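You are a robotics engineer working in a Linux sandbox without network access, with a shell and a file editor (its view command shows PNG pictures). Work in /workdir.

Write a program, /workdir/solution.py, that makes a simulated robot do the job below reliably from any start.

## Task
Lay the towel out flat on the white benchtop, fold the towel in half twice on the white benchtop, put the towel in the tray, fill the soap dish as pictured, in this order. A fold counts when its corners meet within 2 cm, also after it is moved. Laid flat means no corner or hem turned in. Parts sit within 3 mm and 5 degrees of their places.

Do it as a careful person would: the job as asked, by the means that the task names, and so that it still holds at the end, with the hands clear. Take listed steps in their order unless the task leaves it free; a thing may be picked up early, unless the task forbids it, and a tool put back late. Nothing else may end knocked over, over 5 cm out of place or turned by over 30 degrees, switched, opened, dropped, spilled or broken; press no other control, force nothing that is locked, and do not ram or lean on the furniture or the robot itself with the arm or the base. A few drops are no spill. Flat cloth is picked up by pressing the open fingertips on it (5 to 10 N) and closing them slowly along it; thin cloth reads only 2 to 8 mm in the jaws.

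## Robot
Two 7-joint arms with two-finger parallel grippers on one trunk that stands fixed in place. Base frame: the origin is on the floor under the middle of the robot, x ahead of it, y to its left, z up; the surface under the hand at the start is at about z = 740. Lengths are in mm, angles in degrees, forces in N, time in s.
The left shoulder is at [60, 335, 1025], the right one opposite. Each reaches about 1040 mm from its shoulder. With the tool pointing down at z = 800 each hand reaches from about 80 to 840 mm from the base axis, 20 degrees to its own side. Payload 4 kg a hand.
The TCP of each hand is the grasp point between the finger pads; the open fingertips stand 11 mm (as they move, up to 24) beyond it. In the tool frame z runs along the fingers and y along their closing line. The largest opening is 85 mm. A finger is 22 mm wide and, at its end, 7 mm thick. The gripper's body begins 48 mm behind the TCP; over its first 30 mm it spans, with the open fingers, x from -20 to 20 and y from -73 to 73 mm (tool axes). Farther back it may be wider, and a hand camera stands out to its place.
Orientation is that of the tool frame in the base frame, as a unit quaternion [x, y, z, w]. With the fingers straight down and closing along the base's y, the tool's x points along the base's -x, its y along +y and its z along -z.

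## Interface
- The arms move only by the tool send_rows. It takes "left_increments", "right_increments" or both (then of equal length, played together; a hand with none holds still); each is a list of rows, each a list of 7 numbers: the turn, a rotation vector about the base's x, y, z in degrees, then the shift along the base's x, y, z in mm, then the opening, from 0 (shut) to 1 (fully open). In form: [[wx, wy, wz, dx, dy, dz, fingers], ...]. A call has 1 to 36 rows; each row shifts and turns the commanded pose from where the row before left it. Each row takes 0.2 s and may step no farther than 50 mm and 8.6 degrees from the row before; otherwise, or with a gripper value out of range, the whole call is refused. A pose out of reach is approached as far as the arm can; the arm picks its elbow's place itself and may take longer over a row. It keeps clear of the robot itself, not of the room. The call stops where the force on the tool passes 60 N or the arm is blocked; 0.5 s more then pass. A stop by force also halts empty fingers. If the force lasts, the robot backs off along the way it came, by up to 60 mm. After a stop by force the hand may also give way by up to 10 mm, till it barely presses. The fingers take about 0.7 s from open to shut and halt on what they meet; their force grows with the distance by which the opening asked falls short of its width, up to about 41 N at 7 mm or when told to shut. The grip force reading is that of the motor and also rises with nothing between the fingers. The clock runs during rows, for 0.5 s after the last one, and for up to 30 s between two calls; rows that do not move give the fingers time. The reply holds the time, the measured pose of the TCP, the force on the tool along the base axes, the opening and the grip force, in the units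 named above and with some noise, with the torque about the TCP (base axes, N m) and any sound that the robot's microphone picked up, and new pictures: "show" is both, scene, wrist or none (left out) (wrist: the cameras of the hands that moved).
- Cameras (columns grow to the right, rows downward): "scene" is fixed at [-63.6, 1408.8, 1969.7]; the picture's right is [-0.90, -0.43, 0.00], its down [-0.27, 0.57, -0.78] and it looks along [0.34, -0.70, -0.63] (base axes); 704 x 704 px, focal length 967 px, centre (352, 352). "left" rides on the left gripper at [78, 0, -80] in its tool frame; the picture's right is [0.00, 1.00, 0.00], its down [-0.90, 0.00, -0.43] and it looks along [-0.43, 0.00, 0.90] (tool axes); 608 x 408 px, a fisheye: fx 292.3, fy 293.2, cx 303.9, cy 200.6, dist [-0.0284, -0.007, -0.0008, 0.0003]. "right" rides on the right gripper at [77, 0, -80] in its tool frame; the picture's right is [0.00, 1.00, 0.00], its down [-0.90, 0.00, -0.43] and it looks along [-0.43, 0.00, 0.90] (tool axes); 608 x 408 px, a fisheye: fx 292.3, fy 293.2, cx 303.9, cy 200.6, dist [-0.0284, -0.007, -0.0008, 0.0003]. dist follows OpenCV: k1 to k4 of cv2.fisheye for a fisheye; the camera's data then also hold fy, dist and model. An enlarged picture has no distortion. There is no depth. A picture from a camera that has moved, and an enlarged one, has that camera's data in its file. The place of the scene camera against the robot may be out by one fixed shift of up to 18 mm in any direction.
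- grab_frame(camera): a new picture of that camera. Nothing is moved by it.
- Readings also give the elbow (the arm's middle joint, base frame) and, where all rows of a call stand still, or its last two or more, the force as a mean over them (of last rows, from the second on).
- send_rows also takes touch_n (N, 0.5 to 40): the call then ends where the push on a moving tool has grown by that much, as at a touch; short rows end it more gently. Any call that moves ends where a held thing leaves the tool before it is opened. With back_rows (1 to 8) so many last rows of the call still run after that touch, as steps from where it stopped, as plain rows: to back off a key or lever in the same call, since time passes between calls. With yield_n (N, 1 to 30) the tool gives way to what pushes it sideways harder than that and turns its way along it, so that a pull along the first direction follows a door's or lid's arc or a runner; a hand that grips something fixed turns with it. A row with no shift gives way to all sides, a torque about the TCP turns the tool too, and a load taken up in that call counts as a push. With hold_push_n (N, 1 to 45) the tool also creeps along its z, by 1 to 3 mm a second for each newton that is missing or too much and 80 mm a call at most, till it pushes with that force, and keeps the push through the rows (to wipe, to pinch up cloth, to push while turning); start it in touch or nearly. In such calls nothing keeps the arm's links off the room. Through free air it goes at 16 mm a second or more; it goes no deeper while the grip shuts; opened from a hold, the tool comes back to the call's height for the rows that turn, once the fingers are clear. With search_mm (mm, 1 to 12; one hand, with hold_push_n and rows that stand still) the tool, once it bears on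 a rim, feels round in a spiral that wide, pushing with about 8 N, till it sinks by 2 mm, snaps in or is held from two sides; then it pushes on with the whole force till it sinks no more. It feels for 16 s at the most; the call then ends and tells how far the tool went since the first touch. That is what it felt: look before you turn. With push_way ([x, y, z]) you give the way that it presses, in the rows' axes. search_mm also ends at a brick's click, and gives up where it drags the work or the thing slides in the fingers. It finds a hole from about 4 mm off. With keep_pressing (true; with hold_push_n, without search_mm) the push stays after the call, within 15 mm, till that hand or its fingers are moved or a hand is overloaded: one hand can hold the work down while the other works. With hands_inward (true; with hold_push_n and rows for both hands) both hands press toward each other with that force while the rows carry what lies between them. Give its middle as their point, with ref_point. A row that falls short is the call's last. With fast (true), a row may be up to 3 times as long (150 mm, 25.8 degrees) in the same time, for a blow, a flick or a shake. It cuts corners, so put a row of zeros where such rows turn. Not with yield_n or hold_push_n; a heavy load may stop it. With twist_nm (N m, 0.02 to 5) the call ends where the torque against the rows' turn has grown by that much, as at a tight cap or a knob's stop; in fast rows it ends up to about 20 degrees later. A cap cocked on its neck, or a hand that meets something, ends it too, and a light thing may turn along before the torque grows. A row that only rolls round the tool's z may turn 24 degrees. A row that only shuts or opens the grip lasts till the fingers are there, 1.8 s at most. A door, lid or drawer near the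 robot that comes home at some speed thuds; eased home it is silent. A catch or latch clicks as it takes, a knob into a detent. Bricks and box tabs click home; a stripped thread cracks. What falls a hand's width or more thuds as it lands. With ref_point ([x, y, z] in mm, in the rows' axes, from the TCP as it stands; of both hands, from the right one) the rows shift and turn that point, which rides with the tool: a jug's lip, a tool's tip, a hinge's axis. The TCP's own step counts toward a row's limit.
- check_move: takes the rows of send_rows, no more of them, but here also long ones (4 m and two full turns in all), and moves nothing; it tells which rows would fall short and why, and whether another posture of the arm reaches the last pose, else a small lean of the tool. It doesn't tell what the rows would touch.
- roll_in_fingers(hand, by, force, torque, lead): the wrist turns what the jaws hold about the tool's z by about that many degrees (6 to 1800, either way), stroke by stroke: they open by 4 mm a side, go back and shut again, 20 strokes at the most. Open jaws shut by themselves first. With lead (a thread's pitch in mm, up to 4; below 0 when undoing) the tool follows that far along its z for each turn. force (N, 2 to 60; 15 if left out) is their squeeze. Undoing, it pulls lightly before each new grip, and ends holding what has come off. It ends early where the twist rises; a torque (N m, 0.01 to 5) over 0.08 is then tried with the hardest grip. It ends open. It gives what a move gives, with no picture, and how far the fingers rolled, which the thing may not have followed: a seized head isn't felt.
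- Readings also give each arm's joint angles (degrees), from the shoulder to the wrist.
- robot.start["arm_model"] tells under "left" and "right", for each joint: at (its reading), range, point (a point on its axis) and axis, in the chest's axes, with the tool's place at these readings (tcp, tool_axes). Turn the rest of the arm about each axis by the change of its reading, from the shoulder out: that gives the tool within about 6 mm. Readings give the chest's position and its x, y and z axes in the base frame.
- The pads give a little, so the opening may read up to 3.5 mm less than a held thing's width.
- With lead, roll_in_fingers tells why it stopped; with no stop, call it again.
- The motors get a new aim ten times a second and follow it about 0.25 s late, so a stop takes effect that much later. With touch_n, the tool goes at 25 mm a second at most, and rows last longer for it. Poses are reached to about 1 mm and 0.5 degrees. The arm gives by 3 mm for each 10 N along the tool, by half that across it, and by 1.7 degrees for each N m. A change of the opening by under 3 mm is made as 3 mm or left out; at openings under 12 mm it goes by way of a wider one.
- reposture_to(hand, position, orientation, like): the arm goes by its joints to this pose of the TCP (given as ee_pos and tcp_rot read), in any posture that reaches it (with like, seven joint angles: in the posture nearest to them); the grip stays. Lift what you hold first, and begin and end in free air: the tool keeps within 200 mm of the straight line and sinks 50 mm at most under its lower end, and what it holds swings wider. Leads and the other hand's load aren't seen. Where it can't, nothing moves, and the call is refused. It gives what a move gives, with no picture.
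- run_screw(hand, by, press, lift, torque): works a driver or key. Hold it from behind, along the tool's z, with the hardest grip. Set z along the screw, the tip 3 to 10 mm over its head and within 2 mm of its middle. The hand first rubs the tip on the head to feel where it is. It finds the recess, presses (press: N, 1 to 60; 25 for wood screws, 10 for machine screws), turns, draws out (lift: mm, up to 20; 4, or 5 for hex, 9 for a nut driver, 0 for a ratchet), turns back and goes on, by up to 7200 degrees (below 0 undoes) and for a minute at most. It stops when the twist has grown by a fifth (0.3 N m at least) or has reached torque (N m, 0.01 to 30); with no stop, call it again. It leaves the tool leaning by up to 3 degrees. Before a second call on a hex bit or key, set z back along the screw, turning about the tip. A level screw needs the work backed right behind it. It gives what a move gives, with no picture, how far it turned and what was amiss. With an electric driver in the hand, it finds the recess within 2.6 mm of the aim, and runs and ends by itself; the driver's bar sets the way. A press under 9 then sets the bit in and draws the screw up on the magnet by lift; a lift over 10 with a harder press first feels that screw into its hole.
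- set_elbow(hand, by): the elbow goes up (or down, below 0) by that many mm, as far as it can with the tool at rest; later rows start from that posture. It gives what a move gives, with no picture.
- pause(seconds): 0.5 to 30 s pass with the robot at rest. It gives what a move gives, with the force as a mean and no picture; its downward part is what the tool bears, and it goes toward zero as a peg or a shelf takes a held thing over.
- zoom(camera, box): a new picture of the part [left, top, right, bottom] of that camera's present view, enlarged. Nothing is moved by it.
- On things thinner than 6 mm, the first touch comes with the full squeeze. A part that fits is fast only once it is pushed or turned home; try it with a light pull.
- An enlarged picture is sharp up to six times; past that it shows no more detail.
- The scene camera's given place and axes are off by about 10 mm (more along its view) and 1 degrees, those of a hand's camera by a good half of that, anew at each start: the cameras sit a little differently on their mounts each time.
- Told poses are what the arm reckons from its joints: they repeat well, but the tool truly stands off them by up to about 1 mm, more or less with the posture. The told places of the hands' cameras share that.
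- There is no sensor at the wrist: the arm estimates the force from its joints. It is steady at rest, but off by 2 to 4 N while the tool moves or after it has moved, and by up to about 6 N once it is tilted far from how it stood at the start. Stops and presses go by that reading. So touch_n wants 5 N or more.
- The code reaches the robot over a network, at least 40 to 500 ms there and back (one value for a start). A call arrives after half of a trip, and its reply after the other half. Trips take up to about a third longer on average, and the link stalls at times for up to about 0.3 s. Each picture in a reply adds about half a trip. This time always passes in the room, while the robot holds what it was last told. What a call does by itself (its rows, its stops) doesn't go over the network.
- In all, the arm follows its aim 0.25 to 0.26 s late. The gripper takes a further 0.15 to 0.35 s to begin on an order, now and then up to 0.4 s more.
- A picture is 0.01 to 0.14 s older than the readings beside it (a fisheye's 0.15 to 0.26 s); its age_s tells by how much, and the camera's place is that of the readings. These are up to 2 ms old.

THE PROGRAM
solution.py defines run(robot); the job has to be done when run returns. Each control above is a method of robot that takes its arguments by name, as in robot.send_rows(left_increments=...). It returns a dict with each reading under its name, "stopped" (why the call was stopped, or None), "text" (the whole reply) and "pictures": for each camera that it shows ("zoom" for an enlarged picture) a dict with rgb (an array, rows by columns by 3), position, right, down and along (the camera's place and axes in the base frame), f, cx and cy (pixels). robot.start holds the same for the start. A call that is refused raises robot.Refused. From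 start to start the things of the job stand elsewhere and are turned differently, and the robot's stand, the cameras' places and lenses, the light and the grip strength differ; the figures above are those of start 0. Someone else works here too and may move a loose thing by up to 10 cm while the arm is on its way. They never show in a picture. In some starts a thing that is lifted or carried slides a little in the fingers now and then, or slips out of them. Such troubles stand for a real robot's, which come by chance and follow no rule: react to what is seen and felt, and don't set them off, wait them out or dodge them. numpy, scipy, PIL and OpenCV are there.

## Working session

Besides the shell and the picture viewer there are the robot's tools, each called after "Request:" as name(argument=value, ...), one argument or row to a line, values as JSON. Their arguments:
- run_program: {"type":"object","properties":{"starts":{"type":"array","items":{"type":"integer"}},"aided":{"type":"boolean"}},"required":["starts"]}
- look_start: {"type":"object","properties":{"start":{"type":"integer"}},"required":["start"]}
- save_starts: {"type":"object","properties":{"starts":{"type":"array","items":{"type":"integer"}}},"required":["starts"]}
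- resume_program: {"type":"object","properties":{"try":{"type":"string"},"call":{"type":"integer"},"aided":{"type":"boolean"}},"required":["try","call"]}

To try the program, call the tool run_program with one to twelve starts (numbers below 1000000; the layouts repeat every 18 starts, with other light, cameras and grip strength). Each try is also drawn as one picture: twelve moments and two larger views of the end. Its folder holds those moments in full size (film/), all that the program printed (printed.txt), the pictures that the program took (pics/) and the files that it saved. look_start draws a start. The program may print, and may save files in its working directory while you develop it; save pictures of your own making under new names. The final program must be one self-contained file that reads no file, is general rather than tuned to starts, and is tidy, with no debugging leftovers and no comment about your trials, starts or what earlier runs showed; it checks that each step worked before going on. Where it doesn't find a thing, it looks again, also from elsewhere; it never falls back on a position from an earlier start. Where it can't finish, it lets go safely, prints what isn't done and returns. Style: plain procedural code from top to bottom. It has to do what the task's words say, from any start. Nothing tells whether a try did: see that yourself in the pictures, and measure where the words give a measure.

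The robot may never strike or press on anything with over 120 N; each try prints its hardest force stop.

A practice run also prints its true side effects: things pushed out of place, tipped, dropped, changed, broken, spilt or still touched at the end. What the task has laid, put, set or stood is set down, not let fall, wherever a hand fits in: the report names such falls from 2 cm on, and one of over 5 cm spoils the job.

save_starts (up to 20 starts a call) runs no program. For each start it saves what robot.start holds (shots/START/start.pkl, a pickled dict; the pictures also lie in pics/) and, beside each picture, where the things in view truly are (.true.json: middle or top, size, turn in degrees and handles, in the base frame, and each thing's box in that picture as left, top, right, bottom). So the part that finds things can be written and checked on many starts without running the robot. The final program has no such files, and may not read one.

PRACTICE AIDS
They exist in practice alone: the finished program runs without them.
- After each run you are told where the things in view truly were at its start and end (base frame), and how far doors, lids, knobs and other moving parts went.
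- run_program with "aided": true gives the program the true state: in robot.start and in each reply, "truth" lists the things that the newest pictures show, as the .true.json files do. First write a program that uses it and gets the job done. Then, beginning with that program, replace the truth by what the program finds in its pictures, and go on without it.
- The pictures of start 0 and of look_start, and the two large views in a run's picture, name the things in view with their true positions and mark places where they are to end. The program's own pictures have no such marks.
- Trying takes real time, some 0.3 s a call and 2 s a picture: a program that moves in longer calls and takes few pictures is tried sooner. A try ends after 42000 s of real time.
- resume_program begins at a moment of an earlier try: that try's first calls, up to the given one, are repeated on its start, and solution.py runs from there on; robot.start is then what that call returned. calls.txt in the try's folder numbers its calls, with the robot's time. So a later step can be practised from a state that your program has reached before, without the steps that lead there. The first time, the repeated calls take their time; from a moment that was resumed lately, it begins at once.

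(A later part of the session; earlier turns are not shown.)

```bash
cd /workdir && cat src/d_towel.py src/e_run.py dev/dbg.py dev/x1.py
```

```text
# ---------------------------------------------------------------- the towel

PINCH = dict(outer=6.0, width=36.0, inset=14.0, press=7.0)


def work_middle():
    return vec(S['edge'] + 170, S['left end'] - 255)


def see_towel(place=None):
    """The towel's outline, its tips and its bounding rectangle."""
    place = work_middle() if place is None else place
    low, high = vec(S['edge'] - 40, place[1] - 440), vec(S['edge'] + 520, place[1] + 520)
    for height in (320, 450):
        whole, near = (plan_view(picture, low, high, 4, 1.0) for picture in look_down(place, height))
        view = np.where(np.isnan(near), whole, near)
        outline = biggest_outline(cloth_mask(cv2.GaussianBlur(view, (0, 0), 1.0)), low, 1.0)
        if outline is not None and cv2.contourArea(outline) > 8000:
            creases = np.hypot(*(slope[..., 2] for slope in slopes(view, 1.2)))
            S['towel'], S['view'] = outline, (view, low)
            return dict(fit_rectangle(outline), outline=outline, corners=find_corners(outline, creases, low))
    raise GiveUp('the towel is not to be seen')


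def holds_cloth(hand):
    return S['asked'][hand] == 0 and width_of(hand) > 0.9


def check_holds(hands):
    for hand in hands:
        if not holds_cloth(hand):
            raise Mishap(f'the {hand} hand does not hold the towel')


def pinch(spots, height=14.0):
    """Press open fingertips on the cloth and close them. A spot is (place, yaw, opening, slide while closing)."""
    other = {hand: next((spots[h][0] for h in spots if h != hand), None) for hand in spots}
    travel({hand: (vec(*place, height), yaw, lean_at(hand, place, other[hand]), width, True)
            for hand, (place, yaw, width, _) in spots.items()}, clear=90)
    for hand in spots:
        for _ in range(3):
            shift([hand], vec(0, 0, -4 - tip_of(hand)[2]), step=5, touch_n=6)
            if tip_of(hand)[2] < 22:
                break
    move({hand: [(pose(hand)[0] + vec(*spots[hand][3], 0), None, 0)] for hand in spots},
         rows=7, rest=2, hold_push_n=PINCH['press'])
    check_holds(spots)


def corner_spot(hand, corner, way, later_turn=0.0, deeper=0.0):
    """How to pinch a corner with the fingers closing along the hem that runs the given way."""
    hem = max(corner['legs'], key=lambda leg: leg @ way)
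    inward = across(hem) * np.sign(across(hem) @ corner['inward'])
    width = PINCH['width'] + deeper
    place = corner['point'] + hem * (PINCH['outer'] + width / 2) + inward * (PINCH['inset'] + deeper / 2)
    return place, yaw_to_close(hand, place, hem, later_turn), width, hem * (width / 2 - 3)


def carry(stations, step=45.0, **options):
    """Take held cloth through stations, each a dict of hand: (tip, yaw)."""
    paths = {hand: [] for hand in stations[0]}
    for station in stations:
        for hand, (tip, yaw) in station.items():
            other = next((station[h][0] for h in station if h != hand), None)
            paths[hand].append((*hand_pose(hand, tip, yaw, lean_at(hand, tip, other)), None))
    stopped = move(paths, step, **options)
    check_holds(paths)
    return stopped


def release(hands):
    grip(hands, PINCH['width'] + 4, rows=5, rest=1)
    shift(hands, vec(0, 0, 50), step=20)


def clear_view():
    """The left hand goes out of the way, unless it holds the towel."""
    if not holds_cloth('left') and length(tip_of('left') - parked('left')[0]) > 50:
        travel({'left': parked('left')})


def lay_by_one(hand, trailing):
    """Let the towel hang from one hand and draw it out toward that hand's side, so that its tail lies bare.

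    trailing is the way in which the cloth now leaves the fingers.
    """
    start, yaw = tip_of(hand), yaw_of(hand)
    x, side = work_middle()[0], SIDE[hand]
    end = vec(x, S['left end'] + 30, 42) if hand == 'left' else vec(x, S['left end'] - 490, 12)
    last_yaw = middle_yaw(hand, end) + wrap(yaw + heading((0, -side)) - heading(trailing) - middle_yaw(hand, end))
    top = vec(x, end[1] - side * 480, 510)
    carry([{hand: (start + [0, 0, 60], yaw)},
           {hand: (vec(*(start[:2] + work_middle()) / 2, 260), yaw)},
           {hand: (vec(*work_middle(), 510), (yaw + last_yaw) / 2)},
           {hand: (top, last_yaw)}])
    carry([{hand: (top + (end - top) * t, last_yaw)} for t in (0.3, 0.6)]
          + [{hand: (end + [0, -side * 30, 8], last_yaw)}, {hand: (end, last_yaw)}], 35)


def plan_lay(left, right, sheet, kind):
    """The turn of the held edge, and the way to draw the towel, for hands at these places.

    sheet is a way from the held edge into the cloth.
    """
    bearing = heading(left - right)
    last = 90 if kind != SHORT else 180 if work_middle()[1] < -60 or bearing % 360 > 90 else 0
    turn = last - (90 + wrap(bearing - 90))
    return turn, across(along(last)) * -np.sign(across(along(bearing)) @ sheet)


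def pair_station(middle, height, bearing, span, yaws):
    return {hand: (vec(*(middle + SIDE[hand] * span / 2 * along(bearing)), height), yaws[hand]) for hand in HANDS}


def lay_by_two(kind, turn, way, span, rough):
    """Let the towel hang from both hands, a span apart, and draw it out flat along way."""
    hang = {LONG: SHORT, SHORT: LONG, DIAGONAL: 240.0}[kind] - PINCH['inset']
    left, right = tip_of('left')[:2], tip_of('right')[:2]
    start, bearing = (left + right) / 2, heading(left - right)
    yaws = {hand: yaw_of(hand) for hand in HANDS}
    slack = min(length(left - right), span) - 15
    end = work_middle() + way * (hang / 2 - 7)
    drag = 60 if kind != LONG else 40 if way[0] < 0 else 15
    first = end - way * (hang + drag + 20)
    top = 470 if rough else hang + 40

    def station(middle, height, share=1.0, apart=span):
        return pair_station(middle, height, bearing + turn * share, apart, {h: yaws[h] + turn * share for h in HANDS})

    carry([station(start, 60, 0, slack), station((start + work_middle()) / 2, top / 2, 0, slack)]
          + [station(work_middle(), top, share, slack) for share in np.linspace(0, 1, 2 + int(abs(turn) / 30))])
    if carry([station(work_middle(), top)], 5, touch_n=8):
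        span = length(tip_of('left') - tip_of('right')) - 12
    carry([station(first, top, apart=span), station(first, hang + 20, apart=span)], 35)
    carry([station(first + way * (40 + drag), hang - 25, apart=span), station(end - way * 30, 25, apart=span),
           station(end, 7, apart=span)], 25)


def is_flat(towel):
    return towel['gap'] < 10 and np.abs(towel['size'] - (SHORT, LONG)).max() < 12


def within_grasp(corner):
    """Whether a corner lies on the bare bench, clear of the tray."""
    point = corner['point']
    return (S['edge'] + 4 < point[0] < S['edge'] + 370
            and cv2.pointPolygonTest(tray_outline(), tuple(map(float, point)), True) < -12)


def best_pair(corners):
    """The two bare corners that most surely end one hem: (left one, right one, the hem's length), or None."""
    pairs = []
    for a in corners:
        for b in corners:
            hem = a['point'] - b['point']
            straight = min(max(leg @ unit(hem) * sign for leg in c['legs']) for c, sign in ((a, -1), (b, 1)))
            for kind in (LONG, SHORT):
                if hem[1] > 0 and straight > 0.95 and -40 < length(hem) - kind < 12:
                    pairs.append((min(a['sure'], b['sure']) * (1.5 if kind == LONG else 1), a, b, kind))
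    best = max(pairs, key=lambda pair: pair[0], default=(0,))
    return best[1:] if best[0] > 0.35 else None


def best_partner(corners, held):
    """The bare corner to go with the one that the left hand holds: (corner, their distance when flat), or None."""
    partners = []
    for corner in corners:
        hem = held - corner['point']
        straight = max(leg @ unit(hem) for leg in corner['legs']) > 0.96
        for kind, worth in ((LONG, 1.5), (SHORT, 1.0)):
            if straight and -75 < length(hem) - kind < -5 and corner['sure'] > 0.3:
                partners.append((corner['sure'] * worth + 1, corner, kind))
        if length(hem) > 410:
            partners.append((corner['sure'], corner, DIAGONAL))
    return max(partners, key=lambda partner: partner[0])[1:] if partners else None


def spread_from_pair(left, right, kind):
    hem = unit(left['point'] - right['point'])
    turn, way = plan_lay(left['point'], right['point'], left['inward'] + right['inward'], kind)
    pinch({'left': corner_spot('left', left, -hem, turn), 'right': corner_spot('right', right, hem, turn)})
    lay_by_two(kind, turn, way, kind - 2 * (PINCH['outer'] + PINCH['width']), False)
    release(HANDS)


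def spread_with_partner(corner, kind):
    held = tip_of('left')[:2]
    sheet = vec(1, 0) if kind == DIAGONAL else corner['inward']
    turn, way = plan_lay(held, corner['point'], sheet, kind)
    pinch({'right': corner_spot('right', corner, unit(held - corner['point']), turn)}, 25)
    lay_by_two(kind, turn, way, kind - 2 * (PINCH['outer'] + PINCH['width']), True)
    release(['right'] if kind == DIAGONAL else HANDS)


def draw_out(towel, misses):
    """Lift the towel by its likeliest corner and lay it out again. The left hand keeps its hold."""
    corners = [c for c in towel['corners'] if within_grasp(c)] or towel['corners']
    corner = max(corners, key=lambda c: c['sure'])
    hand = 'left' if corner['point'][1] > work_middle()[1] - 40 else 'right'
    if hand == 'left':
        travel({'right': parked('right')})
    sideways = across(corner['point'] - SHOULDER[hand][:2])
    hem = max(corner['legs'], key=lambda leg: abs(leg @ sideways))
    turn = wrap(heading((0, -SIDE[hand])) - heading(corner['inward']))
    pinch({hand: corner_spot(hand, corner, hem, turn, min(8 * misses, 24))}, 65)
    lay_by_one(hand, corner['inward'])
    if hand == 'right':
        release(['right'])


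def put_towel_down():
    """After a mishap: whichever hands still hold the towel lay it on the bench and let go."""
    holding = [hand for hand in HANDS if holds_cloth(hand)]
    empty = [hand for hand in HANDS if hand not in holding]
    if empty:
        grip(empty, 50, rows=2)
        travel({hand: parked(hand) for hand in empty})
    if holding:
        middle = np.mean([tip_of(hand) for hand in holding], axis=0)
        aside = work_middle() - middle[:2]
        shift(holding, vec(*aside, max(0, 60 - middle[2])) if middle[2] > 30 else vec(0, 0, 0), step=30, touch_n=25)
        shift(holding, vec(0, 0, min(0, 30 - min(tip_of(hand)[2] for hand in holding))), step=30, touch_n=25)
        release(holding)


def lay_flat():
    """Look, take hold of the best corners and lay the towel out, until it lies flat."""
    misses = 0
    for _ in range(ROUNDS):
        clear_view()
        towel = see_towel()
        corners = [corner for corner in towel['corners'] if within_grasp(corner)]
        try:
            if holds_cloth('left'):
                partner = best_partner(corners, tip_of('left')[:2])
                if partner:
                    spread_with_partner(*partner)
                else:
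                    release(['left'])
            elif is_flat(towel):
                return towel
            elif best_pair(corners):
                spread_from_pair(*best_pair(corners))
            else:
                draw_out(towel, misses)
            misses = 0
        except Mishap:
            misses += 1
            put_towel_down()
    raise GiveUp('the towel does not lie flat')


# ---------------------------------------------------------------- the job

ROUNDS = 8


def get_ready(robot):
    S.update(robot=robot, reply=robot.start, asked={hand: 85.0 for hand in HANDS}, mount=np.zeros(6),
             edge=1000.0, parts={}, fitted=[], held=None)
    take_posture('left', parked('left'))
    take_posture('right', (vec(450, -200, 400), 180, vec(-13, 0), 85, False))
    picture = survey()
    find_parts()
    calibrate()
    survey()
    S['left end'] = float(tray_outline()[:, 1].min())
    find_parts()
    S['dish home'] = S['parts']['dish']


# ======== dev harness
import pickle, traceback, functools
LOG = open('log.txt', 'w')
NM = {'soap': 'round soap', 'grid': 'drain grid', 'loofah': 'loofah pad', 'dish': 'soap dish', 'lid': 'dish lid'}
def fmt(v):
    if isinstance(v, dict): return '{' + ' '.join('%s:%s' % (k, fmt(x)) for k, x in v.items() if k not in ('rgb', 'outline', 'corners', 'legs', 'flaws')) + '}' if 'rgb' not in v else 'pic'
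    if isinstance(v, np.ndarray) and v.size > 12: return 'arr'
    if isinstance(v, (list, tuple, np.ndarray)): return '(' + ','.join(fmt(x) for x in v) + ')'
    if isinstance(v, (float, np.floating)): return '%.2f' % v if abs(v) < 3 else '%.1f' % v if abs(v) < 100 else '%.0f' % v
    if isinstance(v, Rotation): return 'R'
    return str(v)
def log(*a):
    LOG.write('%6.1f #%d ' % (S.get('reply', {}).get('clock', 0), CALLS[0]) + ' '.join(x if isinstance(x, str) else fmt(x) for x in a) + '\n'); LOG.flush()
TRUTH = {}; CALLS = [0]; VIEWS = [0]
class Spy:
    def __init__(self, robot): self.r = robot; self.start = robot.start; self.Refused = robot.Refused; self.see(robot.start)
    def see(self, r):
        for t in r.get('truth', []) or []: TRUTH[t['name']] = t
    def __getattr__(self, n):
        f = getattr(self.r, n)
        def g(**k):
            r = f(**k); self.see(r)
            if n != 'grab_frame': CALLS[0] += 1
            if r.get('stopped') and 'touch_n' not in k: log('STOP', r['stopped'])
            return r
        return g
def hands():
    r = S['reply']
    return ' '.join('%s%s w%.1f F%s' % (h[0].upper(), fmt(tip_of(h)), width_of(h), fmt([int(x) for x in r[h + '_ft_force']])) for h in HANDS)
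def spy(name, show_args=True, show_hands=False):
    f = globals()[name]
    def g(*a, **k):
        if show_args == 2: log('>', name, a)
        try: r = f(*a, **k)
        except Exception as e:
            if not getattr(e, 'seen', 0): log('!!', name, repr(e), hands(), S['reply']['left_joint angles'], S['reply']['right_joint angles']); e.seen = 1
            raise
        if show_args != 2: log(name, a if show_args else '', '->', r, hands() if show_hands else '')
        return r
    globals()[name] = g
def towel_hook():
    f = globals()['see_towel']
    def g(*a, **k):
        t = f(*a, **k); view, low = S['view']; T = TRUTH.get('towel', {})
        G = np.nan_to_num(view); im = np.exp(np.stack([G[..., 2] - G[..., 1], G[..., 2], G[..., 2] + G[..., 0]], -1)) - 10
        im = im.clip(0, 255).astype(np.uint8)[::-1, ::-1].copy(); H, W = im.shape[:2]
        px = lambda p: (int(W - 1 - (p[1] - low[1])), int(H - 1 - (p[0] - low[0])))
        for i, c in enumerate(T.get('own_corners', [])): cv2.circle(im, px(c), 4, (255, 0, 0), 1); cv2.putText(im, 'c%d' % i + (' z%d' % (c[2] - 740) if c[2] > 745 else ''), (px(c)[0] + 6, px(c)[1] + 22), 0, .55, (255, 0, 0), 2)
        for c in t['corners']: cv2.putText(im, '%.2f' % c['sure'], (px(c['point'])[0] + 6, px(c['point'])[1] - 6), 0, .6, (0, 110, 0), 2)
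        cv2.putText(im, '%s v%d t%d %s gap%.0f' % (S.get('id', ''), VIEWS[0], S['reply']['clock'], fmt(t['size']), t['gap']), (150, 25), 0, .8, (0, 0, 255), 2)
        cv2.imwrite('v%02d.jpg' % VIEWS[0], im[30:, 130:-100] if 0 else im[:, 130:-100])
        pickle.dump(dict(view=view.astype(np.float16), low=low, truth=T, left=tip_of('left'), holds=holds_cloth('left'), edge=S['edge'], tray=S['tray']), open('v%02d.pkl' % VIEWS[0], 'wb'))
        log('VIEW', VIEWS[0], 'size', t['size'], 'gap', t['gap'], 'true', T.get('own_corners'), T.get('lies_open'), [(c['point'], c['sure']) for c in t['corners'] if c['sure'] > .1]); VIEWS[0] += 1
        return t
    globals()['see_towel'] = g
towel_hook()
for n in ['pinch', 'lay_by_two', 'lay_by_one']: spy(n, True, True)
for n in ['measure', 'fit_mount']: spy(n, n == 'measure')
for n in ['move_part', 'insert_part', 'spread_from_pair', 'spread_with_partner', 'draw_out', 'put_towel_down', 'release']: spy(n, 2)
for n in ['pick_part', 'offset_in_hand']: spy(n, True, True)
spy('carry', False, True)
def layout(robot):
    p = np.array(robot.start['left_ee_pos'][:2])
    T = {t['name']: t for t in robot.start.get('truth', [])}
    if 'towel' not in T: return -1
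    return {573:0, 638:1, 572:2, 570:3, 469:4, 444:5, 628:6, 538:7, 627:8, 532:9, 585:10, 555:11, 452:12, 513:13, 500:14, 554:15, 355:16, 511:17}.get(int(T['towel']['centre'][0]), -1)

def run(robot):
    k = layout(robot); S['id'] = 's%d' % k
    PINCH.update([dict(outer=6., width=36., inset=14.), dict(outer=10., width=46., inset=16.), dict(outer=-2., width=46., inset=14.)][k % 3])
    try:
        get_ready(Spy(robot)); log('ready', S['edge'], S['right end'], S['left end'], S['parts'])
        make_room(); log('room', S['parts'])
        lay_flat(); print('FLAT', VIEWS[0])
    except Exception as e:
        log(traceback.format_exc()); print(repr(e))
```

```bash
cd /workdir && ls runs | tail -30; for k in 0 3 10; do echo == $k; cut -c1-260 runs/009_start$k/log.txt | head -40; done
```

```text
007_start15
007_start16
007_start4
007_start5
007_start7
007_start8
008_start0
008_start1
008_start10
008_start11
008_start2
008_start3
008_start4
008_start5
008_start6
008_start7
008_start8
008_start9
009_start0
009_start1
009_start10
009_start11
009_start2
009_start3
009_start4
009_start5
009_start6
009_start7
009_start8
009_start9
== 0
  44.8 #15 fit_mount  -> ((2.62,-3.4,5.7,-0.32,-0.14,0.41),0.04) 
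  44.8 #15 fit_mount  -> ((2.54,-3.5,5.7,-0.33,-0.13,0.40),0.04) 
  54.0 #18 ready 374 -464 198 {soap:(602,-406) grid:(556,-166) loofah:(592,-311) dish:(699,-226) lid:(429,-405)}
  54.0 #18 > move_part (dish,(683,-422))
  59.8 #20 measure (pic,dish,(699,-226)) -> (699,-226) 
  68.4 #24 STOP stopped in row 4 (right hand): the held thing left the tool; the commanded pose is now the measured one
  70.4 #24 pick_part (dish,(683,-422)) -> (120,(-0.92,-0.62,-42.9)) L(330,580,340) w85.2 F(-1,0,1) R(700,-226,99.8) w65.2 F(-1,0,0)
  70.4 #25 measure (pic,dish,(699,-227),74.6,12) -> None 
  70.4 #25 !! offset_in_hand Mishap('the dish is not in the fingers') L(330,580,340) w85.2 F(-1,0,1) R(700,-226,99.8) w65.2 F(-1,0,0) (-55.2,8.3,-14.2,89.5,1.90,82.4,41.1) (12.7,55.7,9.5,52.2,-8.4,72.5,-64.8)
  82.8 #31 > move_part (dish,(683,-422))
  88.0 #33 measure (pic,dish,(684,-225)) -> (684,-226) 
  98.3 #37 pick_part (dish,(683,-422)) -> (135,(-0.30,0.67,-42.1)) L(330,580,340) w85.2 F(0,0,1) R(684,-227,99.3) w65.2 F(0,0,-1)
  98.3 #38 measure (pic,dish,(684,-226),74.9,12) -> None 
  98.3 #38 !! offset_in_hand Mishap('the dish is not in the fingers') L(330,580,340) w85.2 F(0,0,1) R(684,-227,99.3) w65.2 F(0,0,-1) (-55.2,8.3,-14.2,89.6,1.90,82.4,41.1) (11.7,53.3,5.7,57.2,-4.8,69.7,-51.5)
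 110.6 #44 > move_part (dish,(683,-422))
 115.6 #46 measure (pic,dish,(676,-317)) -> (676,-318) 
 126.2 #50 pick_part (dish,(683,-422)) -> (135,(0.90,-0.51,-43.0)) L(330,580,340) w85.2 F(0,0,1) R(675,-318,102) w69.6 F(0,0,-1)
 126.2 #51 measure (pic,dish,(676,-318),74.9,12) -> (682,-326) 
 126.2 #51 offset_in_hand (dish,(0.90,-0.51,-43.0)) -> (7.0,-8.2,-43.0) L(330,580,340) w85.2 F(0,0,1) R(675,-318,102) w69.6 F(0,0,-1)
 131.8 #53 !! move_part Mishap('something lies where the dish was to go') L(330,580,340) w85.2 F(0,0,1) R(677,-414,33.1) w69.6 F(0,0,1) (-55.2,8.3,-14.2,89.6,1.90,82.4,41.1) (-6.5,56.2,3.1,64.3,-3.1,59.3,-35.2)
 143.1 #59 > move_part (dish,(683,-422))
 148.2 #61 measure (pic,dish,(683,-365)) -> (682,-367) 
 158.5 #65 pick_part (dish,(683,-422)) -> (225,(-1.05,-0.69,-41.2)) L(330,580,340) w85.2 F(1,0,0) R(683,-366,99.5) w69.6 F(-1,0,-2)
 158.5 #66 measure (pic,dish,(682,-367),74.7,12) -> (682,-368) 
 158.5 #66 offset_in_hand (dish,(-1.05,-0.69,-41.2)) -> (-0.32,-1.43,-41.2) L(330,580,340) w85.2 F(1,0,0) R(683,-366,99.5) w69.6 F(-1,0,-2)
 167.2 #70 > move_part (loofah,(523,-358))
 169.7 #72 measure (pic,loofah,(592,-311)) -> (592,-311) 
 180.5 #76 pick_part (loofah,(523,-358)) -> (180,(-0.14,-0.28,-26.0)) L(330,580,340) w85.2 F(1,0,0) R(592,-312,78.6) w50.0 F(0,0,0)
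 180.5 #77 measure (pic,loofah,(592,-312),73.7,12) -> None 
 180.5 #77 !! offset_in_hand Mishap('the loofah is not in the fingers') L(330,580,340) w85.2 F(1,0,0) R(592,-312,78.6) w50.0 F(0,0,0) (-55.1,8.3,-14.1,89.6,1.90,82.4,41.1) (2.00,41.9,0.20,85.1,-0.20,53.0,-1.50)
 192.8 #83 > move_part (grid,(507,-422))
 197.7 #85 measure (pic,grid,(556,-166)) -> (556,-167) 
 208.5 #89 pick_part (grid,(507,-422)) -> (120,(-0.00,-0.22,-24.3)) L(330,580,340) w85.2 F(1,0,0) R(556,-167,79.8) w58.4 F(-1,0,0)
 208.5 #90 measure (pic,grid,(556,-167),74.9,12) -> (556,-167) 
 208.5 #90 offset_in_hand (grid,(-0.00,-0.22,-24.3)) -> (-0.31,-0.20,-24.3) L(330,580,340) w85.2 F(1,0,0) R(556,-167,79.8) w58.4 F(-1,0,0)
 222.6 #96 room {soap:(602,-407) grid:(508,-422) loofah:(524,-358) dish:(683,-420) lid:(429,-405)}
 227.6 #98 Traceback (most recent call last):
  File "solution.py", line 1025, in run
    lay_flat(); print('FLAT', VIEWS[0])
    ~~~~~~~~^^
== 3
  34.9 #15 fit_mount  -> ((-6.4,4.1,6.6,-0.09,0.23,-0.18),0.21) 
  34.9 #15 fit_mount  -> ((-6.5,4.1,6.5,-0.09,0.24,-0.17),0.22) 
  41.2 #18 ready 374 -564 95.4 {soap:(725,-305) grid:(466,-235) loofah:(623,-461) dish:(560,-292) lid:(455,-419)}
  41.2 #18 > move_part (dish,(547,-522))
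  44.7 #20 measure (pic,dish,(560,-292)) -> (560,-292) 
  53.5 #24 pick_part (dish,(547,-522)) -> (180,(0.16,0.03,-41.8)) L(330,580,340) w85.3 F(-3,0,2) R(561,-292,101) w69.7 F(1,1,-1)
  53.5 #25 measure (pic,dish,(561,-292),75.5,12) -> (561,-290) 
  53.5 #25 offset_in_hand (dish,(0.16,0.03,-41.8)) -> (0.41,1.44,-41.8) L(330,580,340) w85.3 F(-3,0,2) R(561,-292,101) w69.7 F(1,1,-1)
  61.0 #29 > move_part (lid,(443,-522))
  63.2 #31 measure (pic,lid,(455,-419)) -> (455,-419) 
  71.7 #35 pick_part (lid,(443,-522)) -> (180,(0.93,-0.40,-39.7)) L(330,580,340) w85.3 F(-2,0,1) R(454,-419,90.6) w19.7 F(2,0,-1)
  71.7 #36 measure (pic,lid,(455,-419),75.4,12) -> (454,-418) 
  71.7 #36 offset_in_hand (lid,(0.93,-0.40,-39.7)) -> (-0.45,0.66,-39.7) L(330,580,340) w85.3 F(-2,0,1) R(454,-419,90.6) w19.7 F(2,0,-1)
  78.4 #40 > move_part (soap,(683,-522))
  81.5 #42 measure (pic,soap,(725,-305)) -> (726,-305) 
  91.1 #46 pick_part (soap,(683,-522)) -> (105,(0.14,0.37,-27.6)) L(330,580,340) w85.3 F(-1,-1,0) R(726,-306,80.9) w47.9 F(0,0,0)
  91.1 #47 measure (pic,soap,(726,-306),74.8,12) -> (726,-305) 
  91.1 #47 offset_in_hand (soap,(0.14,0.37,-27.6)) -> (-0.04,0.65,-27.6) L(330,580,340) w85.3 F(-1,-1,0) R(726,-306,80.9) w47.9 F(0,0,0)
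  98.8 #51 > move_part (grid,(491,-466))
 101.9 #53 measure (pic,grid,(466,-235)) -> (466,-234) 
 110.9 #57 pick_part (grid,(491,-466)) -> (90,(-0.01,-0.15,-25.7)) L(330,580,340) w85.3 F(1,0,0) R(466,-234,81.2) w58.5 F(2,0,-1)
 110.9 #58 measure (pic,grid,(466,-234),74.8,12) -> (467,-234) 
 110.9 #58 offset_in_hand (grid,(-0.01,-0.15,-25.7)) -> (0.44,-0.22,-25.7) L(330,580,340) w85.3 F(1,0,0) R(466,-234,81.2) w58.5 F(2,0,-1)
 121.8 #64 room {soap:(682,-520) grid:(491,-466) loofah:(623,-460) dish:(546,-523) lid:(444,-524)}
 124.9 #66 Traceback (most recent call last):
  File "solution.py", line 1025, in run
    lay_flat(); print('FLAT', VIEWS[0])
    ~~~~~~~~^^
  File "solution.py", line 911, in lay_flat
    towel = see_towel()
  File "solution.py", line 995, in g
    t = f(*a, **k); view, low = S['view']; T = TRUTH.get('towel', {})
  File "solution.py", line 701, in see_towel
    return dict(fit_rectangle(outline), outline=outline, corners=find_corners(outline, creases, low))
                                                                 ~~~~~~~~~~~~^^^^^^^^^^^^^^^^^^^^^^^
  File "solution.py", line 253, in find_corners
    for u, v in ((u, v), (v, u))])
                  ^
UnboundLocalError: cannot access local variable 'u' where it is not associated with a value

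== 10
  37.5 #15 fit_mount  -> ((-0.40,5.3,-11.7,0.63,-0.77,0.37),0.18) 
  37.5 #15 fit_mount  -> ((1.02,5.2,-10.5,0.61,-1.01,0.37),0.09) 
  43.8 #18 ready 326 -462 206 {soap:(488,-335) grid:(470,-230) loofah:(573,-298) dish:(631,-160) lid:(413,-85.0)}
  43.8 #18 > move_part (dish,(627,-420))
  47.5 #20 measure (pic,dish,(631,-160)) -> (630,-160) 
  55.3 #24 pick_part (dish,(627,-420)) -> (135,(0.14,-0.86,-42.3)) L(330,580,340) w85.1 F(1,0,0) R(629,-160,101) w69.9 F(0,-1,-2)
  55.3 #25 measure (pic,dish,(630,-160),75.0,12) -> (630,-159) 
  55.3 #25 offset_in_hand (dish,(0.14,-0.86,-42.3)) -> (0.03,0.64,-42.3) L(330,580,340) w85.1 F(1,0,0) R(629,-160,101) w69.9 F(0,-1,-2)
  62.8 #29 > move_part (soap,(491,-420))
  65.0 #31 measure (pic,soap,(488,-335)) -> (487,-337) 
  73.2 #35 pick_part (soap,(491,-420)) -> (180,(0.66,0.09,-27.6)) L(330,580,340) w85.1 F(1,0,0) R(486,-337,81.0) w44.1 F(0,1,0)
  73.2 #36 measure (pic,soap,(487,-337),75.5,12) -> None 
  73.2 #36 !! offset_in_hand Mishap('the soap is not in the fingers') L(330,580,340) w85.1 F(1,0,0) R(486,-337,81.0) w44.1 F(0,1,0) (-57.7,8.6,-17.7,89.3,2.90,82.6,40.1) (-0.40,30.7,1.20,107,-1.10,41.9,2.20)
  82.5 #42 > move_part (loofah,(523,-420))
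  86.2 #44 measure (pic,loofah,(573,-298)) -> (573,-298) 
  94.5 #48 pick_part (loofah,(523,-420)) -> (180,(-0.16,0.23,-24.8)) L(330,580,340) w85.1 F(1,0,1) R(572,-299,78.9) w51.3 F(0,-1,0)
  94.5 #49 measure (pic,loofah,(572,-299),75.0,12) -> None 
  94.5 #49 !! offset_in_hand Mishap('the loofah is not in the fingers') L(330,580,340) w85.1 F(1,0,1) R(572,-299,78.9) w51.3 F(0,-1,0) (-57.7,8.6,-17.7,89.3,2.90,82.6,40.2) (2.50,39.9,-1.40,89.3,1.10,50.9,-4.3)
 103.8 #55 > move_part (soap,(403,-420))
 107.5 #57 measure (pic,soap,(403,-292)) -> (402,-293) 
 115.7 #61 pick_part (soap,(403,-420)) -> (180,(-0.77,-0.35,-29.2)) L(330,580,340) w85.1 F(0,1,0) R(402,-293,83.3) w47.9 F(2,1,0)
 115.7 #62 measure (pic,soap,(402,-293),75.6,12) -> (401,-292) 
 115.7 #62 offset_in_hand (soap,(-0.77,-0.35,-29.2)) -> (-1.29,0.67,-29.2) L(330,580,340) w85.1 F(0,1,0) R(402,-293,83.3) w47.9 F(2,1,0)
 122.9 #66 > move_part (grid,(459,-356))
 125.1 #68 measure (pic,grid,(470,-231)) -> (470,-231) 
 133.3 #72 pick_part (grid,(459,-356)) -> (180,(0.95,0.15,-24.8)) L(330,580,340) w85.1 F(0,0,0) R(468,-231,80.8) w58.5 F(0,1,0)
 133.3 #73 measure (pic,grid,(469,-231),75.3,12) -> (469,-231) 
 133.3 #73 offset_in_hand (grid,(0.95,0.15,-24.8)) -> (0.34,0.29,-24.8) L(330,580,340) w85.1 F(0,0,0) R(468,-231,80.8) w58.5 F(0,1,0)
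 140.3 #77 > move_part (lid,(571,-356))
 142.9 #79 measure (pic,lid,(414,-85.0)) -> (412,-85.2) 
 151.8 #83 pick_part (lid,(571,-356)) -> (180,(0.48,0.75,-40.5)) L(330,580,340) w85.1 F(0,0,0) R(413,-85.9,91.0) w20.1 F(0,0,0)
 151.8 #84 measure (pic,lid,(413,-85.1),74.9,12) -> (410,-85.4) 
 151.8 #84 offset_in_hand (lid,(0.48,0.75,-40.5)) -> (-2.25,0.48,-40.5) L(330,580,340) w85.1 F(0,0,0) R(413,-85.9,91.0) w20.1 F(0,0,0)
 162.6 #90 room {soap:(404,-418) grid:(459,-356) loofah:(522,-420) dish:(628,-420) lid:(574,-356)}
 165.7 #92 Traceback (most recent call last):
  File "solution.py", line 1025, in run
    lay_flat(); print('FLAT', VIEWS[0])
    ~~~~~~~~^^
  File "solution.py", line 911, in lay_flat
    towel = see_towel()
```

View /workdir/start0/pics/000_scene.png

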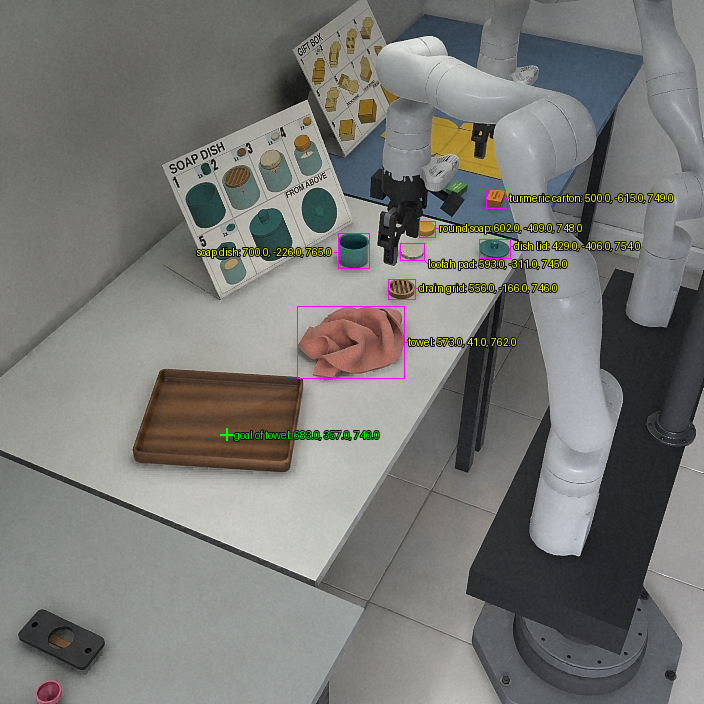

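```bash
cd /workdir && ls runs/009_start0 runs/009_start0/pics | tr '\n' ' '; echo; sed -n 70,82p runs/009_start0/calls.txt | cut -c1-200; grep -h "offset_in_hand" runs/009_start*/log.txt | cut -c1-150 | awk '{print $3,$4,$5,$6,$7,$8,$9,$10,$11,$12,$13,$14,$15,$16}' | sort | cut -c1-170
```

```text
runs/009_start0: calls.txt film film.png log.txt pics printed.txt solution.py  runs/009_start0/pics: 000_left.json 000_left.png 000_right.json 000_right.png 000_scene.json 000_scene.png 006_right.json 006_right.png 009_right.json 009_right.png 010_zoom.json 010_zoom.png 012_right.json 012_right.png 013_zoom.json 013_zoom.png 016_right.json 016_right.png 017_zoom.json 017_zoom.png 020_right.json 020_right.png 021_zoom.json 021_zoom.png 023_right.json 023_right.png 025_zoom.json 025_zoom.png 027_right.json 027_right.png 028_zoom.json 028_zoom.png 031_right.json 031_right.png 034_right.json 034_right.png 035_zoom.json 035_zoom.png 038_right.json 038_right.png 039_zoom.json 039_zoom.png 045_right.json 045_right.png 047_zoom.json 047_zoom.png 054_right.json 054_right.png 056_zoom.json 056_zoom.png 058_right.json 058_right.png 060_zoom.json 060_zoom.png 066_right.json 066_right.png 067_zoom.json 067_zoom.png 075_right.json 075_right.png 076_zoom.json 076_zoom.png 079_right.json 079_right.png 080_zoom.json 080_zoom.png 086_right.json 086_right.png 087_zoom.json 087_zoom.png 097_right.json 097_right.png 098_zoom.json 098_zoom.png 101_right.json 101_right.png 102_zoom.json 102_zoom.png 108_right.json 108_right.png 109_zoom.json 109_zoom.png 116_right.json 116_right.png 117_zoom.json 117_zoom.png 123_right.json 123_right.png 124_zoom.json 124_zoom.png 131_right.json 131_right.png 132_zoom.json 132_zoom.png 135_right.json 135_right.png 136_zoom.json 136_zoom.png 142_right.json 142_right.png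 143_zoom.json 143_zoom.png 150_right.json 150_right.png 151_zoom.json 151_zoom.png 153_right.json 153_right.png 154_zoom.json 154_zoom.png 
70 131.8 s send_rows
71 133.9 s send_rows
72 135.7 s send_rows
73 138.2 s send_rows
74 139.8 s send_rows
75 143.1 s send_rows
76 143.5 s grab_frame
77 144.1 s zoom
78 148.2 s send_rows
79 148.6 s grab_frame
80 149.2 s zoom
81 151.1 s send_rows
82 154.0 s send_rows
!! offset_in_hand Mishap('the dish is not in the fingers') L(330,580,340) w85.2 F(-1,0,1) R(700,-226,99.8) w65.2
!! offset_in_hand Mishap('the dish is not in the fingers') L(330,580,340) w85.2 F(0,0,1) R(684,-227,99.3) w65.2
!! offset_in_hand Mishap('the dish is not in the fingers') L(330,580,340) w85.3 F(0,1,0) R(548,-283,99.8) w65.6
!! offset_in_hand Mishap('the grid is not in the fingers') L(330,580,340) w85.2 F(0,0,0) R(421,-299,79.6) w54.0
!! offset_in_hand Mishap('the grid is not in the fingers') L(330,580,340) w85.3 F(3,0,1) R(524,-172,80.1) w54.3
!! offset_in_hand Mishap('the lid is not in the fingers') L(330,580,340) w85.1 F(0,0,0) R(656,-348,90.5) w14.0
!! offset_in_hand Mishap('the loofah is not in the fingers') L(330,580,340) w85.1 F(1,0,1) R(572,-299,78.9) w51.3
!! offset_in_hand Mishap('the loofah is not in the fingers') L(330,580,340) w85.2 F(0,0,-2) R(734,-178,75.7) w50.0
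!! offset_in_hand Mishap('the loofah is not in the fingers') L(330,580,340) w85.2 F(0,0,0) R(732,-178,76.0) w50.0
!! offset_in_hand Mishap('the loofah is not in the fingers') L(330,580,340) w85.2 F(1,0,0) R(592,-312,78.6) w50.0
!! offset_in_hand Mishap('the loofah is not in the fingers') L(330,580,340) w85.3 F(3,0,1) R(431,-89.1,78.8) w50.8
!! offset_in_hand Mishap('the soap is not in the fingers') L(330,580,340) w85.1 F(1,0,0) R(486,-337,81.0) w44.1
offset_in_hand (dish,(-0.14,-0.87,-41.9)) -> (-0.56,-0.07,-41.9) L(330,580,340) w85.2 F(0,1,0) R(648,-324,100) w69.9 F(0,0,-1)    
offset_in_hand (dish,(-0.40,-0.27,-42.5)) -> (-0.36,0.75,-42.5) L(330,580,340) w85.2 F(1,0,0) R(565,-444,101) w70.0 F(0,0,-3)    
offset_in_hand (dish,(-0.60,-1.05,-41.7)) -> (0.30,-0.14,-41.7) L(330,580,340) w85.2 F(0,1,0) R(646,-149,100) w70.0 F(0,0,-1)    
offset_in_hand (dish,(-1.05,-0.69,-41.2)) -> (-0.32,-1.43,-41.2) L(330,580,340) w85.2 F(1,0,0) R(683,-366,99.5) w69.6 F(-1,0,-2)    
offset_in_hand (dish,(0.14,-0.86,-42.3)) -> (0.03,0.64,-42.3) L(330,580,340) w85.1 F(1,0,0) R(629,-160,101) w69.9 F(0,-1,-2)    
offset_in_hand (dish,(0.16,0.03,-41.8)) -> (0.41,1.44,-41.8) L(330,580,340) w85.3 F(-3,0,2) R(561,-292,101) w69.7 F(1,1,-1)    
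offset_in_hand (dish,(0.39,-0.19,-40.2)) -> (1.27,0.03,-40.2) L(330,580,340) w85.2 F(0,0,-1) R(428,-136,99.9) w70.0 F(0,-1,-2)    
offset_in_hand (dish,(0.44,-0.33,-40.5)) -> (0.18,0.51,-40.5) L(330,580,340) w85.1 F(0,-1,0) R(551,-205,99.8) w70.0 F(0,-1,-1)    
offset_in_hand (dish,(0.79,-0.82,-41.1)) -> (2.20,-0.82,-41.1) L(330,580,340) w85.3 F(0,0,1) R(464,-258,100) w69.9 F(0,0,-2)    
offset_in_hand (dish,(0.90,-0.51,-43.0)) -> (7.0,-8.2,-43.0) L(330,580,340) w85.2 F(0,0,1) R(675,-318,102) w69.6 F(0,0,-1)    
offset_in_hand (grid,(-0.00,-0.22,-24.3)) -> (-0.31,-0.20,-24.3) L(330,580,340) w85.2 F(1,0,0) R(556,-167,79.8) w58.4 F(-1,0,0)    
offset_in_hand (grid,(-0.01,-0.15,-25.7)) -> (0.44,-0.22,-25.7) L(330,580,340) w85.3 F(1,0,0) R(466,-234,81.2) w58.5 F(2,0,-1)    
offset_in_hand (grid,(-0.19,-0.92,-24.8)) -> (-0.03,0.89,-24.8) L(330,580,340) w85.3 F(1,0,1) R(594,-158,80.6) w58.3 F(3,2,-2)    
offset_in_hand (grid,(-0.22,0.40,-25.4)) -> (0.40,0.05,-25.4) L(330,580,340) w85.3 F(0,0,0) R(358,-418,81.6) w58.3 F(-1,0,0)    
offset_in_hand (grid,(-0.72,-0.04,-24.6)) -> (0.12,-0.60,-24.6) L(330,580,340) w85.2 F(0,0,-1) R(478,-2.51,79.9) w58.5 F(0,0,-4)    
offset_in_hand (grid,(0.21,-0.67,-25.3)) -> (0.31,-1.19,-25.3) L(330,580,340) w85.2 F(0,0,1) R(469,-353,80.1) w58.4 F(0,0,0)    
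offset_in_hand (grid,(0.36,-0.03,-24.4)) -> (0.01,-0.65,-24.4) L(330,580,340) w85.2 F(0,0,0) R(570,-345,80.4) w58.4 F(0,-2,-1)    
offset_in_hand (grid,(0.95,0.15,-24.8)) -> (0.34,0.29,-24.8) L(330,580,340) w85.1 F(0,0,0) R(468,-231,80.8) w58.5 F(0,1,0)    
offset_in_hand (lid,(-0.53,0.37,-40.1)) -> (-2.30,0.88,-40.1) L(330,580,340) w85.2 F(1,0,0) R(702,-427,90.9) w20.0 F(0,0,-2)    
offset_in_hand (lid,(0.25,-0.24,-40.0)) -> (-0.36,-0.20,-40.0) L(330,580,340) w85.2 F(0,0,0) R(515,-206,90.8) w19.6 F(0,0,0)    
offset_in_hand (lid,(0.48,0.75,-40.5)) -> (-2.25,0.48,-40.5) L(330,580,340) w85.1 F(0,0,0) R(413,-85.9,91.0) w20.1 F(0,0,0)    
offset_in_hand (lid,(0.64,1.11,-40.5)) -> (-0.01,2.97,-40.5) L(330,580,340) w85.2 F(0,0,0) R(672,-214,90.1) w19.6 F(0,-1,-3)    
offset_in_hand (lid,(0.93,-0.40,-39.7)) -> (-0.45,0.66,-39.7) L(330,580,340) w85.3 F(-2,0,1) R(454,-419,90.6) w19.7 F(2,0,-1)    
offset_in_hand (lid,(0.93,0.75,-40.4)) -> (0.12,0.02,-40.4) L(330,580,340) w85.2 F(0,0,-1) R(598,-231,91.9) w20.1 F(-2,0,-4)    
offset_in_hand (lid,(1.01,-2.28,-36.3)) -> (-0.13,0.15,-36.3) L(330,580,340) w85.2 F(0,0,0) R(767,-369,87.1) w19.5 F(0,-1,-1)    
offset_in_hand (loofah,(-0.28,0.72,-24.4)) -> (0.98,-0.90,-24.4) L(330,580,340) w85.2 F(-1,0,1) R(569,-224,78.7) w50.7 F(0,0,0)    
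offset_in_hand (loofah,(0.83,0.34,-22.3)) -> (-1.77,0.74,-22.3) L(330,580,340) w85.1 F(-1,0,0) R(721,-208,75.7) w51.1 F(2,0,1)    
offset_in_hand (loofah,(0.91,0.17,-23.8)) -> (-0.34,-0.29,-23.8) L(330,580,340) w85.2 F(-1,1,0) R(705,-422,76.6) w50.8 F(0,0,0)    
offset_in_hand (loofah,(1.48,-0.15,-24.4)) -> (3.0,-0.63,-24.4) L(330,580,340) w85.2 F(0,-1,0) R(408,-194,78.9) w50.8 F(-1,1,0)    
offset_in_hand (soap,(-0.23,0.44,-28.3)) -> (0.47,-0.08,-28.3) L(330,580,340) w85.2 F(0,-1,-1) R(480,-237,82.1) w47.6 F(0,-1,-2)    
offset_in_hand (soap,(-0.77,-0.35,-29.2)) -> (-1.29,0.67,-29.2) L(330,580,340) w85.1 F(0,1,0) R(402,-293,83.3) w47.9 F(2,1,0)    
offset_in_hand (soap,(0.05,0.41,-28.0)) -> (0.48,-0.45,-28.0) L(330,580,340) w85.2 F(0,0,1) R(468,-371,82.2) w47.2 F(0,0,-2)    
offset_in_hand (soap,(0.08,-1.11,-29.6)) -> (0.24,0.76,-29.6) L(330,580,340) w85.3 F(3,0,1) R(586,-290,83.6) w47.5 F(0,3,0)    
offset_in_hand (soap,(0.14,0.37,-27.6)) -> (-0.04,0.65,-27.6) L(330,580,340) w85.3 F(-1,-1,0) R(726,-306,80.9) w47.9 F(0,0,0)    
offset_in_hand (soap,(0.16,0.05,-28.2)) -> (0.49,-0.38,-28.2) L(330,580,340) w85.2 F(0,-1,0) R(498,-306,82.0) w47.7 F(0,0,0)    
offset_in_hand (soap,(0.34,-0.28,-27.5)) -> (0.50,-0.14,-27.5) L(330,580,340) w85.1 F(0,0,0) R(518,-314,82.0) w47.5 F(1,0,1)    
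offset_in_hand (soap,(0.35,-0.57,-29.2)) -> (-0.40,0.81,-29.2) L(330,580,340) w85.2 F(0,0,0) R(538,-302,82.7) w48.0 F(0,0,-2)    
offset_in_hand (soap,(0.56,-0.09,-28.1)) -> (2.11,0.03,-28.1) L(330,580,340) w85.3 F(1,0,0) R(428,-202,81.9) w48.1 F(0,0,-1)    
```

```bash
cd /workdir && cat dev/mont.py; P=runs/009_start0/pics; python dev/mont.py view/m.png 4 400 $P/076_zoom.png $P/080_zoom.png $P/087_zoom.png $P/098_zoom.png $P/109_zoom.png $P/117_zoom.png $P/124_zoom.png $P/143_zoom.png; grep -h "STOP" runs/009_start*/log.txt | cut -c1-120; grep -n "" runs/009_start0/calls.txt | grep -v send_rows | tail -32 | tr '\n' ';'
```

```text
import sys, cv2, numpy as np
def mont(files, out, cols=3, w=600):
    ims=[]
    for f in files:
        im=cv2.imread(f) if isinstance(f,str) else f
        h=int(im.shape[0]*w/im.shape[1])
        im=cv2.resize(im,(w,h),interpolation=cv2.INTER_AREA)
        if isinstance(f,str): cv2.putText(im,'/'.join(f.split('/')[-3:]).replace('/pics','').replace('.png',''),(5,15),0,.5,(0,0,255),1)
        ims.append(im)
    rows=[]
    for i in range(0,len(ims),cols):
        r=ims[i:i+cols]; H=max(x.shape[0] for x in r)
        r=[np.pad(x,((0,H-x.shape[0]),(0,0),(0,0))) for x in r]+[np.zeros((H,w,3),np.uint8)]*(cols-len(r))
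        rows.append(np.hstack(r))
    cv2.imwrite(out,np.vstack(rows))
if __name__=='__main__':
    mont(sys.argv[4:],sys.argv[1],int(sys.argv[2]),int(sys.argv[3]))
  68.4 #24 STOP stopped in row 4 (right hand): the held thing left the tool; the commanded pose is now the measured one
  69.6 #26 STOP stopped in row 6 (right hand): the held thing left the tool; the commanded pose is now the measured one
 137.1 #58 STOP stopped in row 6 (right hand): the held thing left the tool; the commanded pose is now the measured one
 112.0 #56 STOP stopped in row 6 (right hand): the held thing left the tool; the commanded pose is now the measured one
 114.7 #57 STOP stopped in row 4 (right hand): the held thing left the tool; the commanded pose is now the measured one
42:42 83.2 s grab_frame;43:43 83.8 s zoom;45:45 88.4 s grab_frame;46:46 89.1 s zoom;51:51 98.7 s grab_frame;52:52 99.3 s zoom;58:58 111.0 s grab_frame;59:59 111.6 s zoom;61:61 116.0 s grab_frame;62:62 116.6 s zoom;67:67 126.7 s grab_frame;68:68 127.3 s zoom;76:76 143.5 s grab_frame;77:77 144.1 s zoom;79:79 148.6 s grab_frame;80:80 149.2 s zoom;85:85 158.9 s grab_frame;86:86 159.5 s zoom;92:92 170.1 s grab_frame;93:93 170.7 s zoom;98:98 180.9 s grab_frame;99:99 181.5 s zoom;105:105 193.2 s grab_frame;106:106 193.8 s zoom;108:108 198.1 s grab_frame;109:109 198.7 s zoom;114:114 208.9 s grab_frame;115:115 209.5 s zoom;121:121 223.0 s grab_frame;122:122 223.6 s zoom;124:124 228.0 s grab_frame;125:125 228.6 s zoom;
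```

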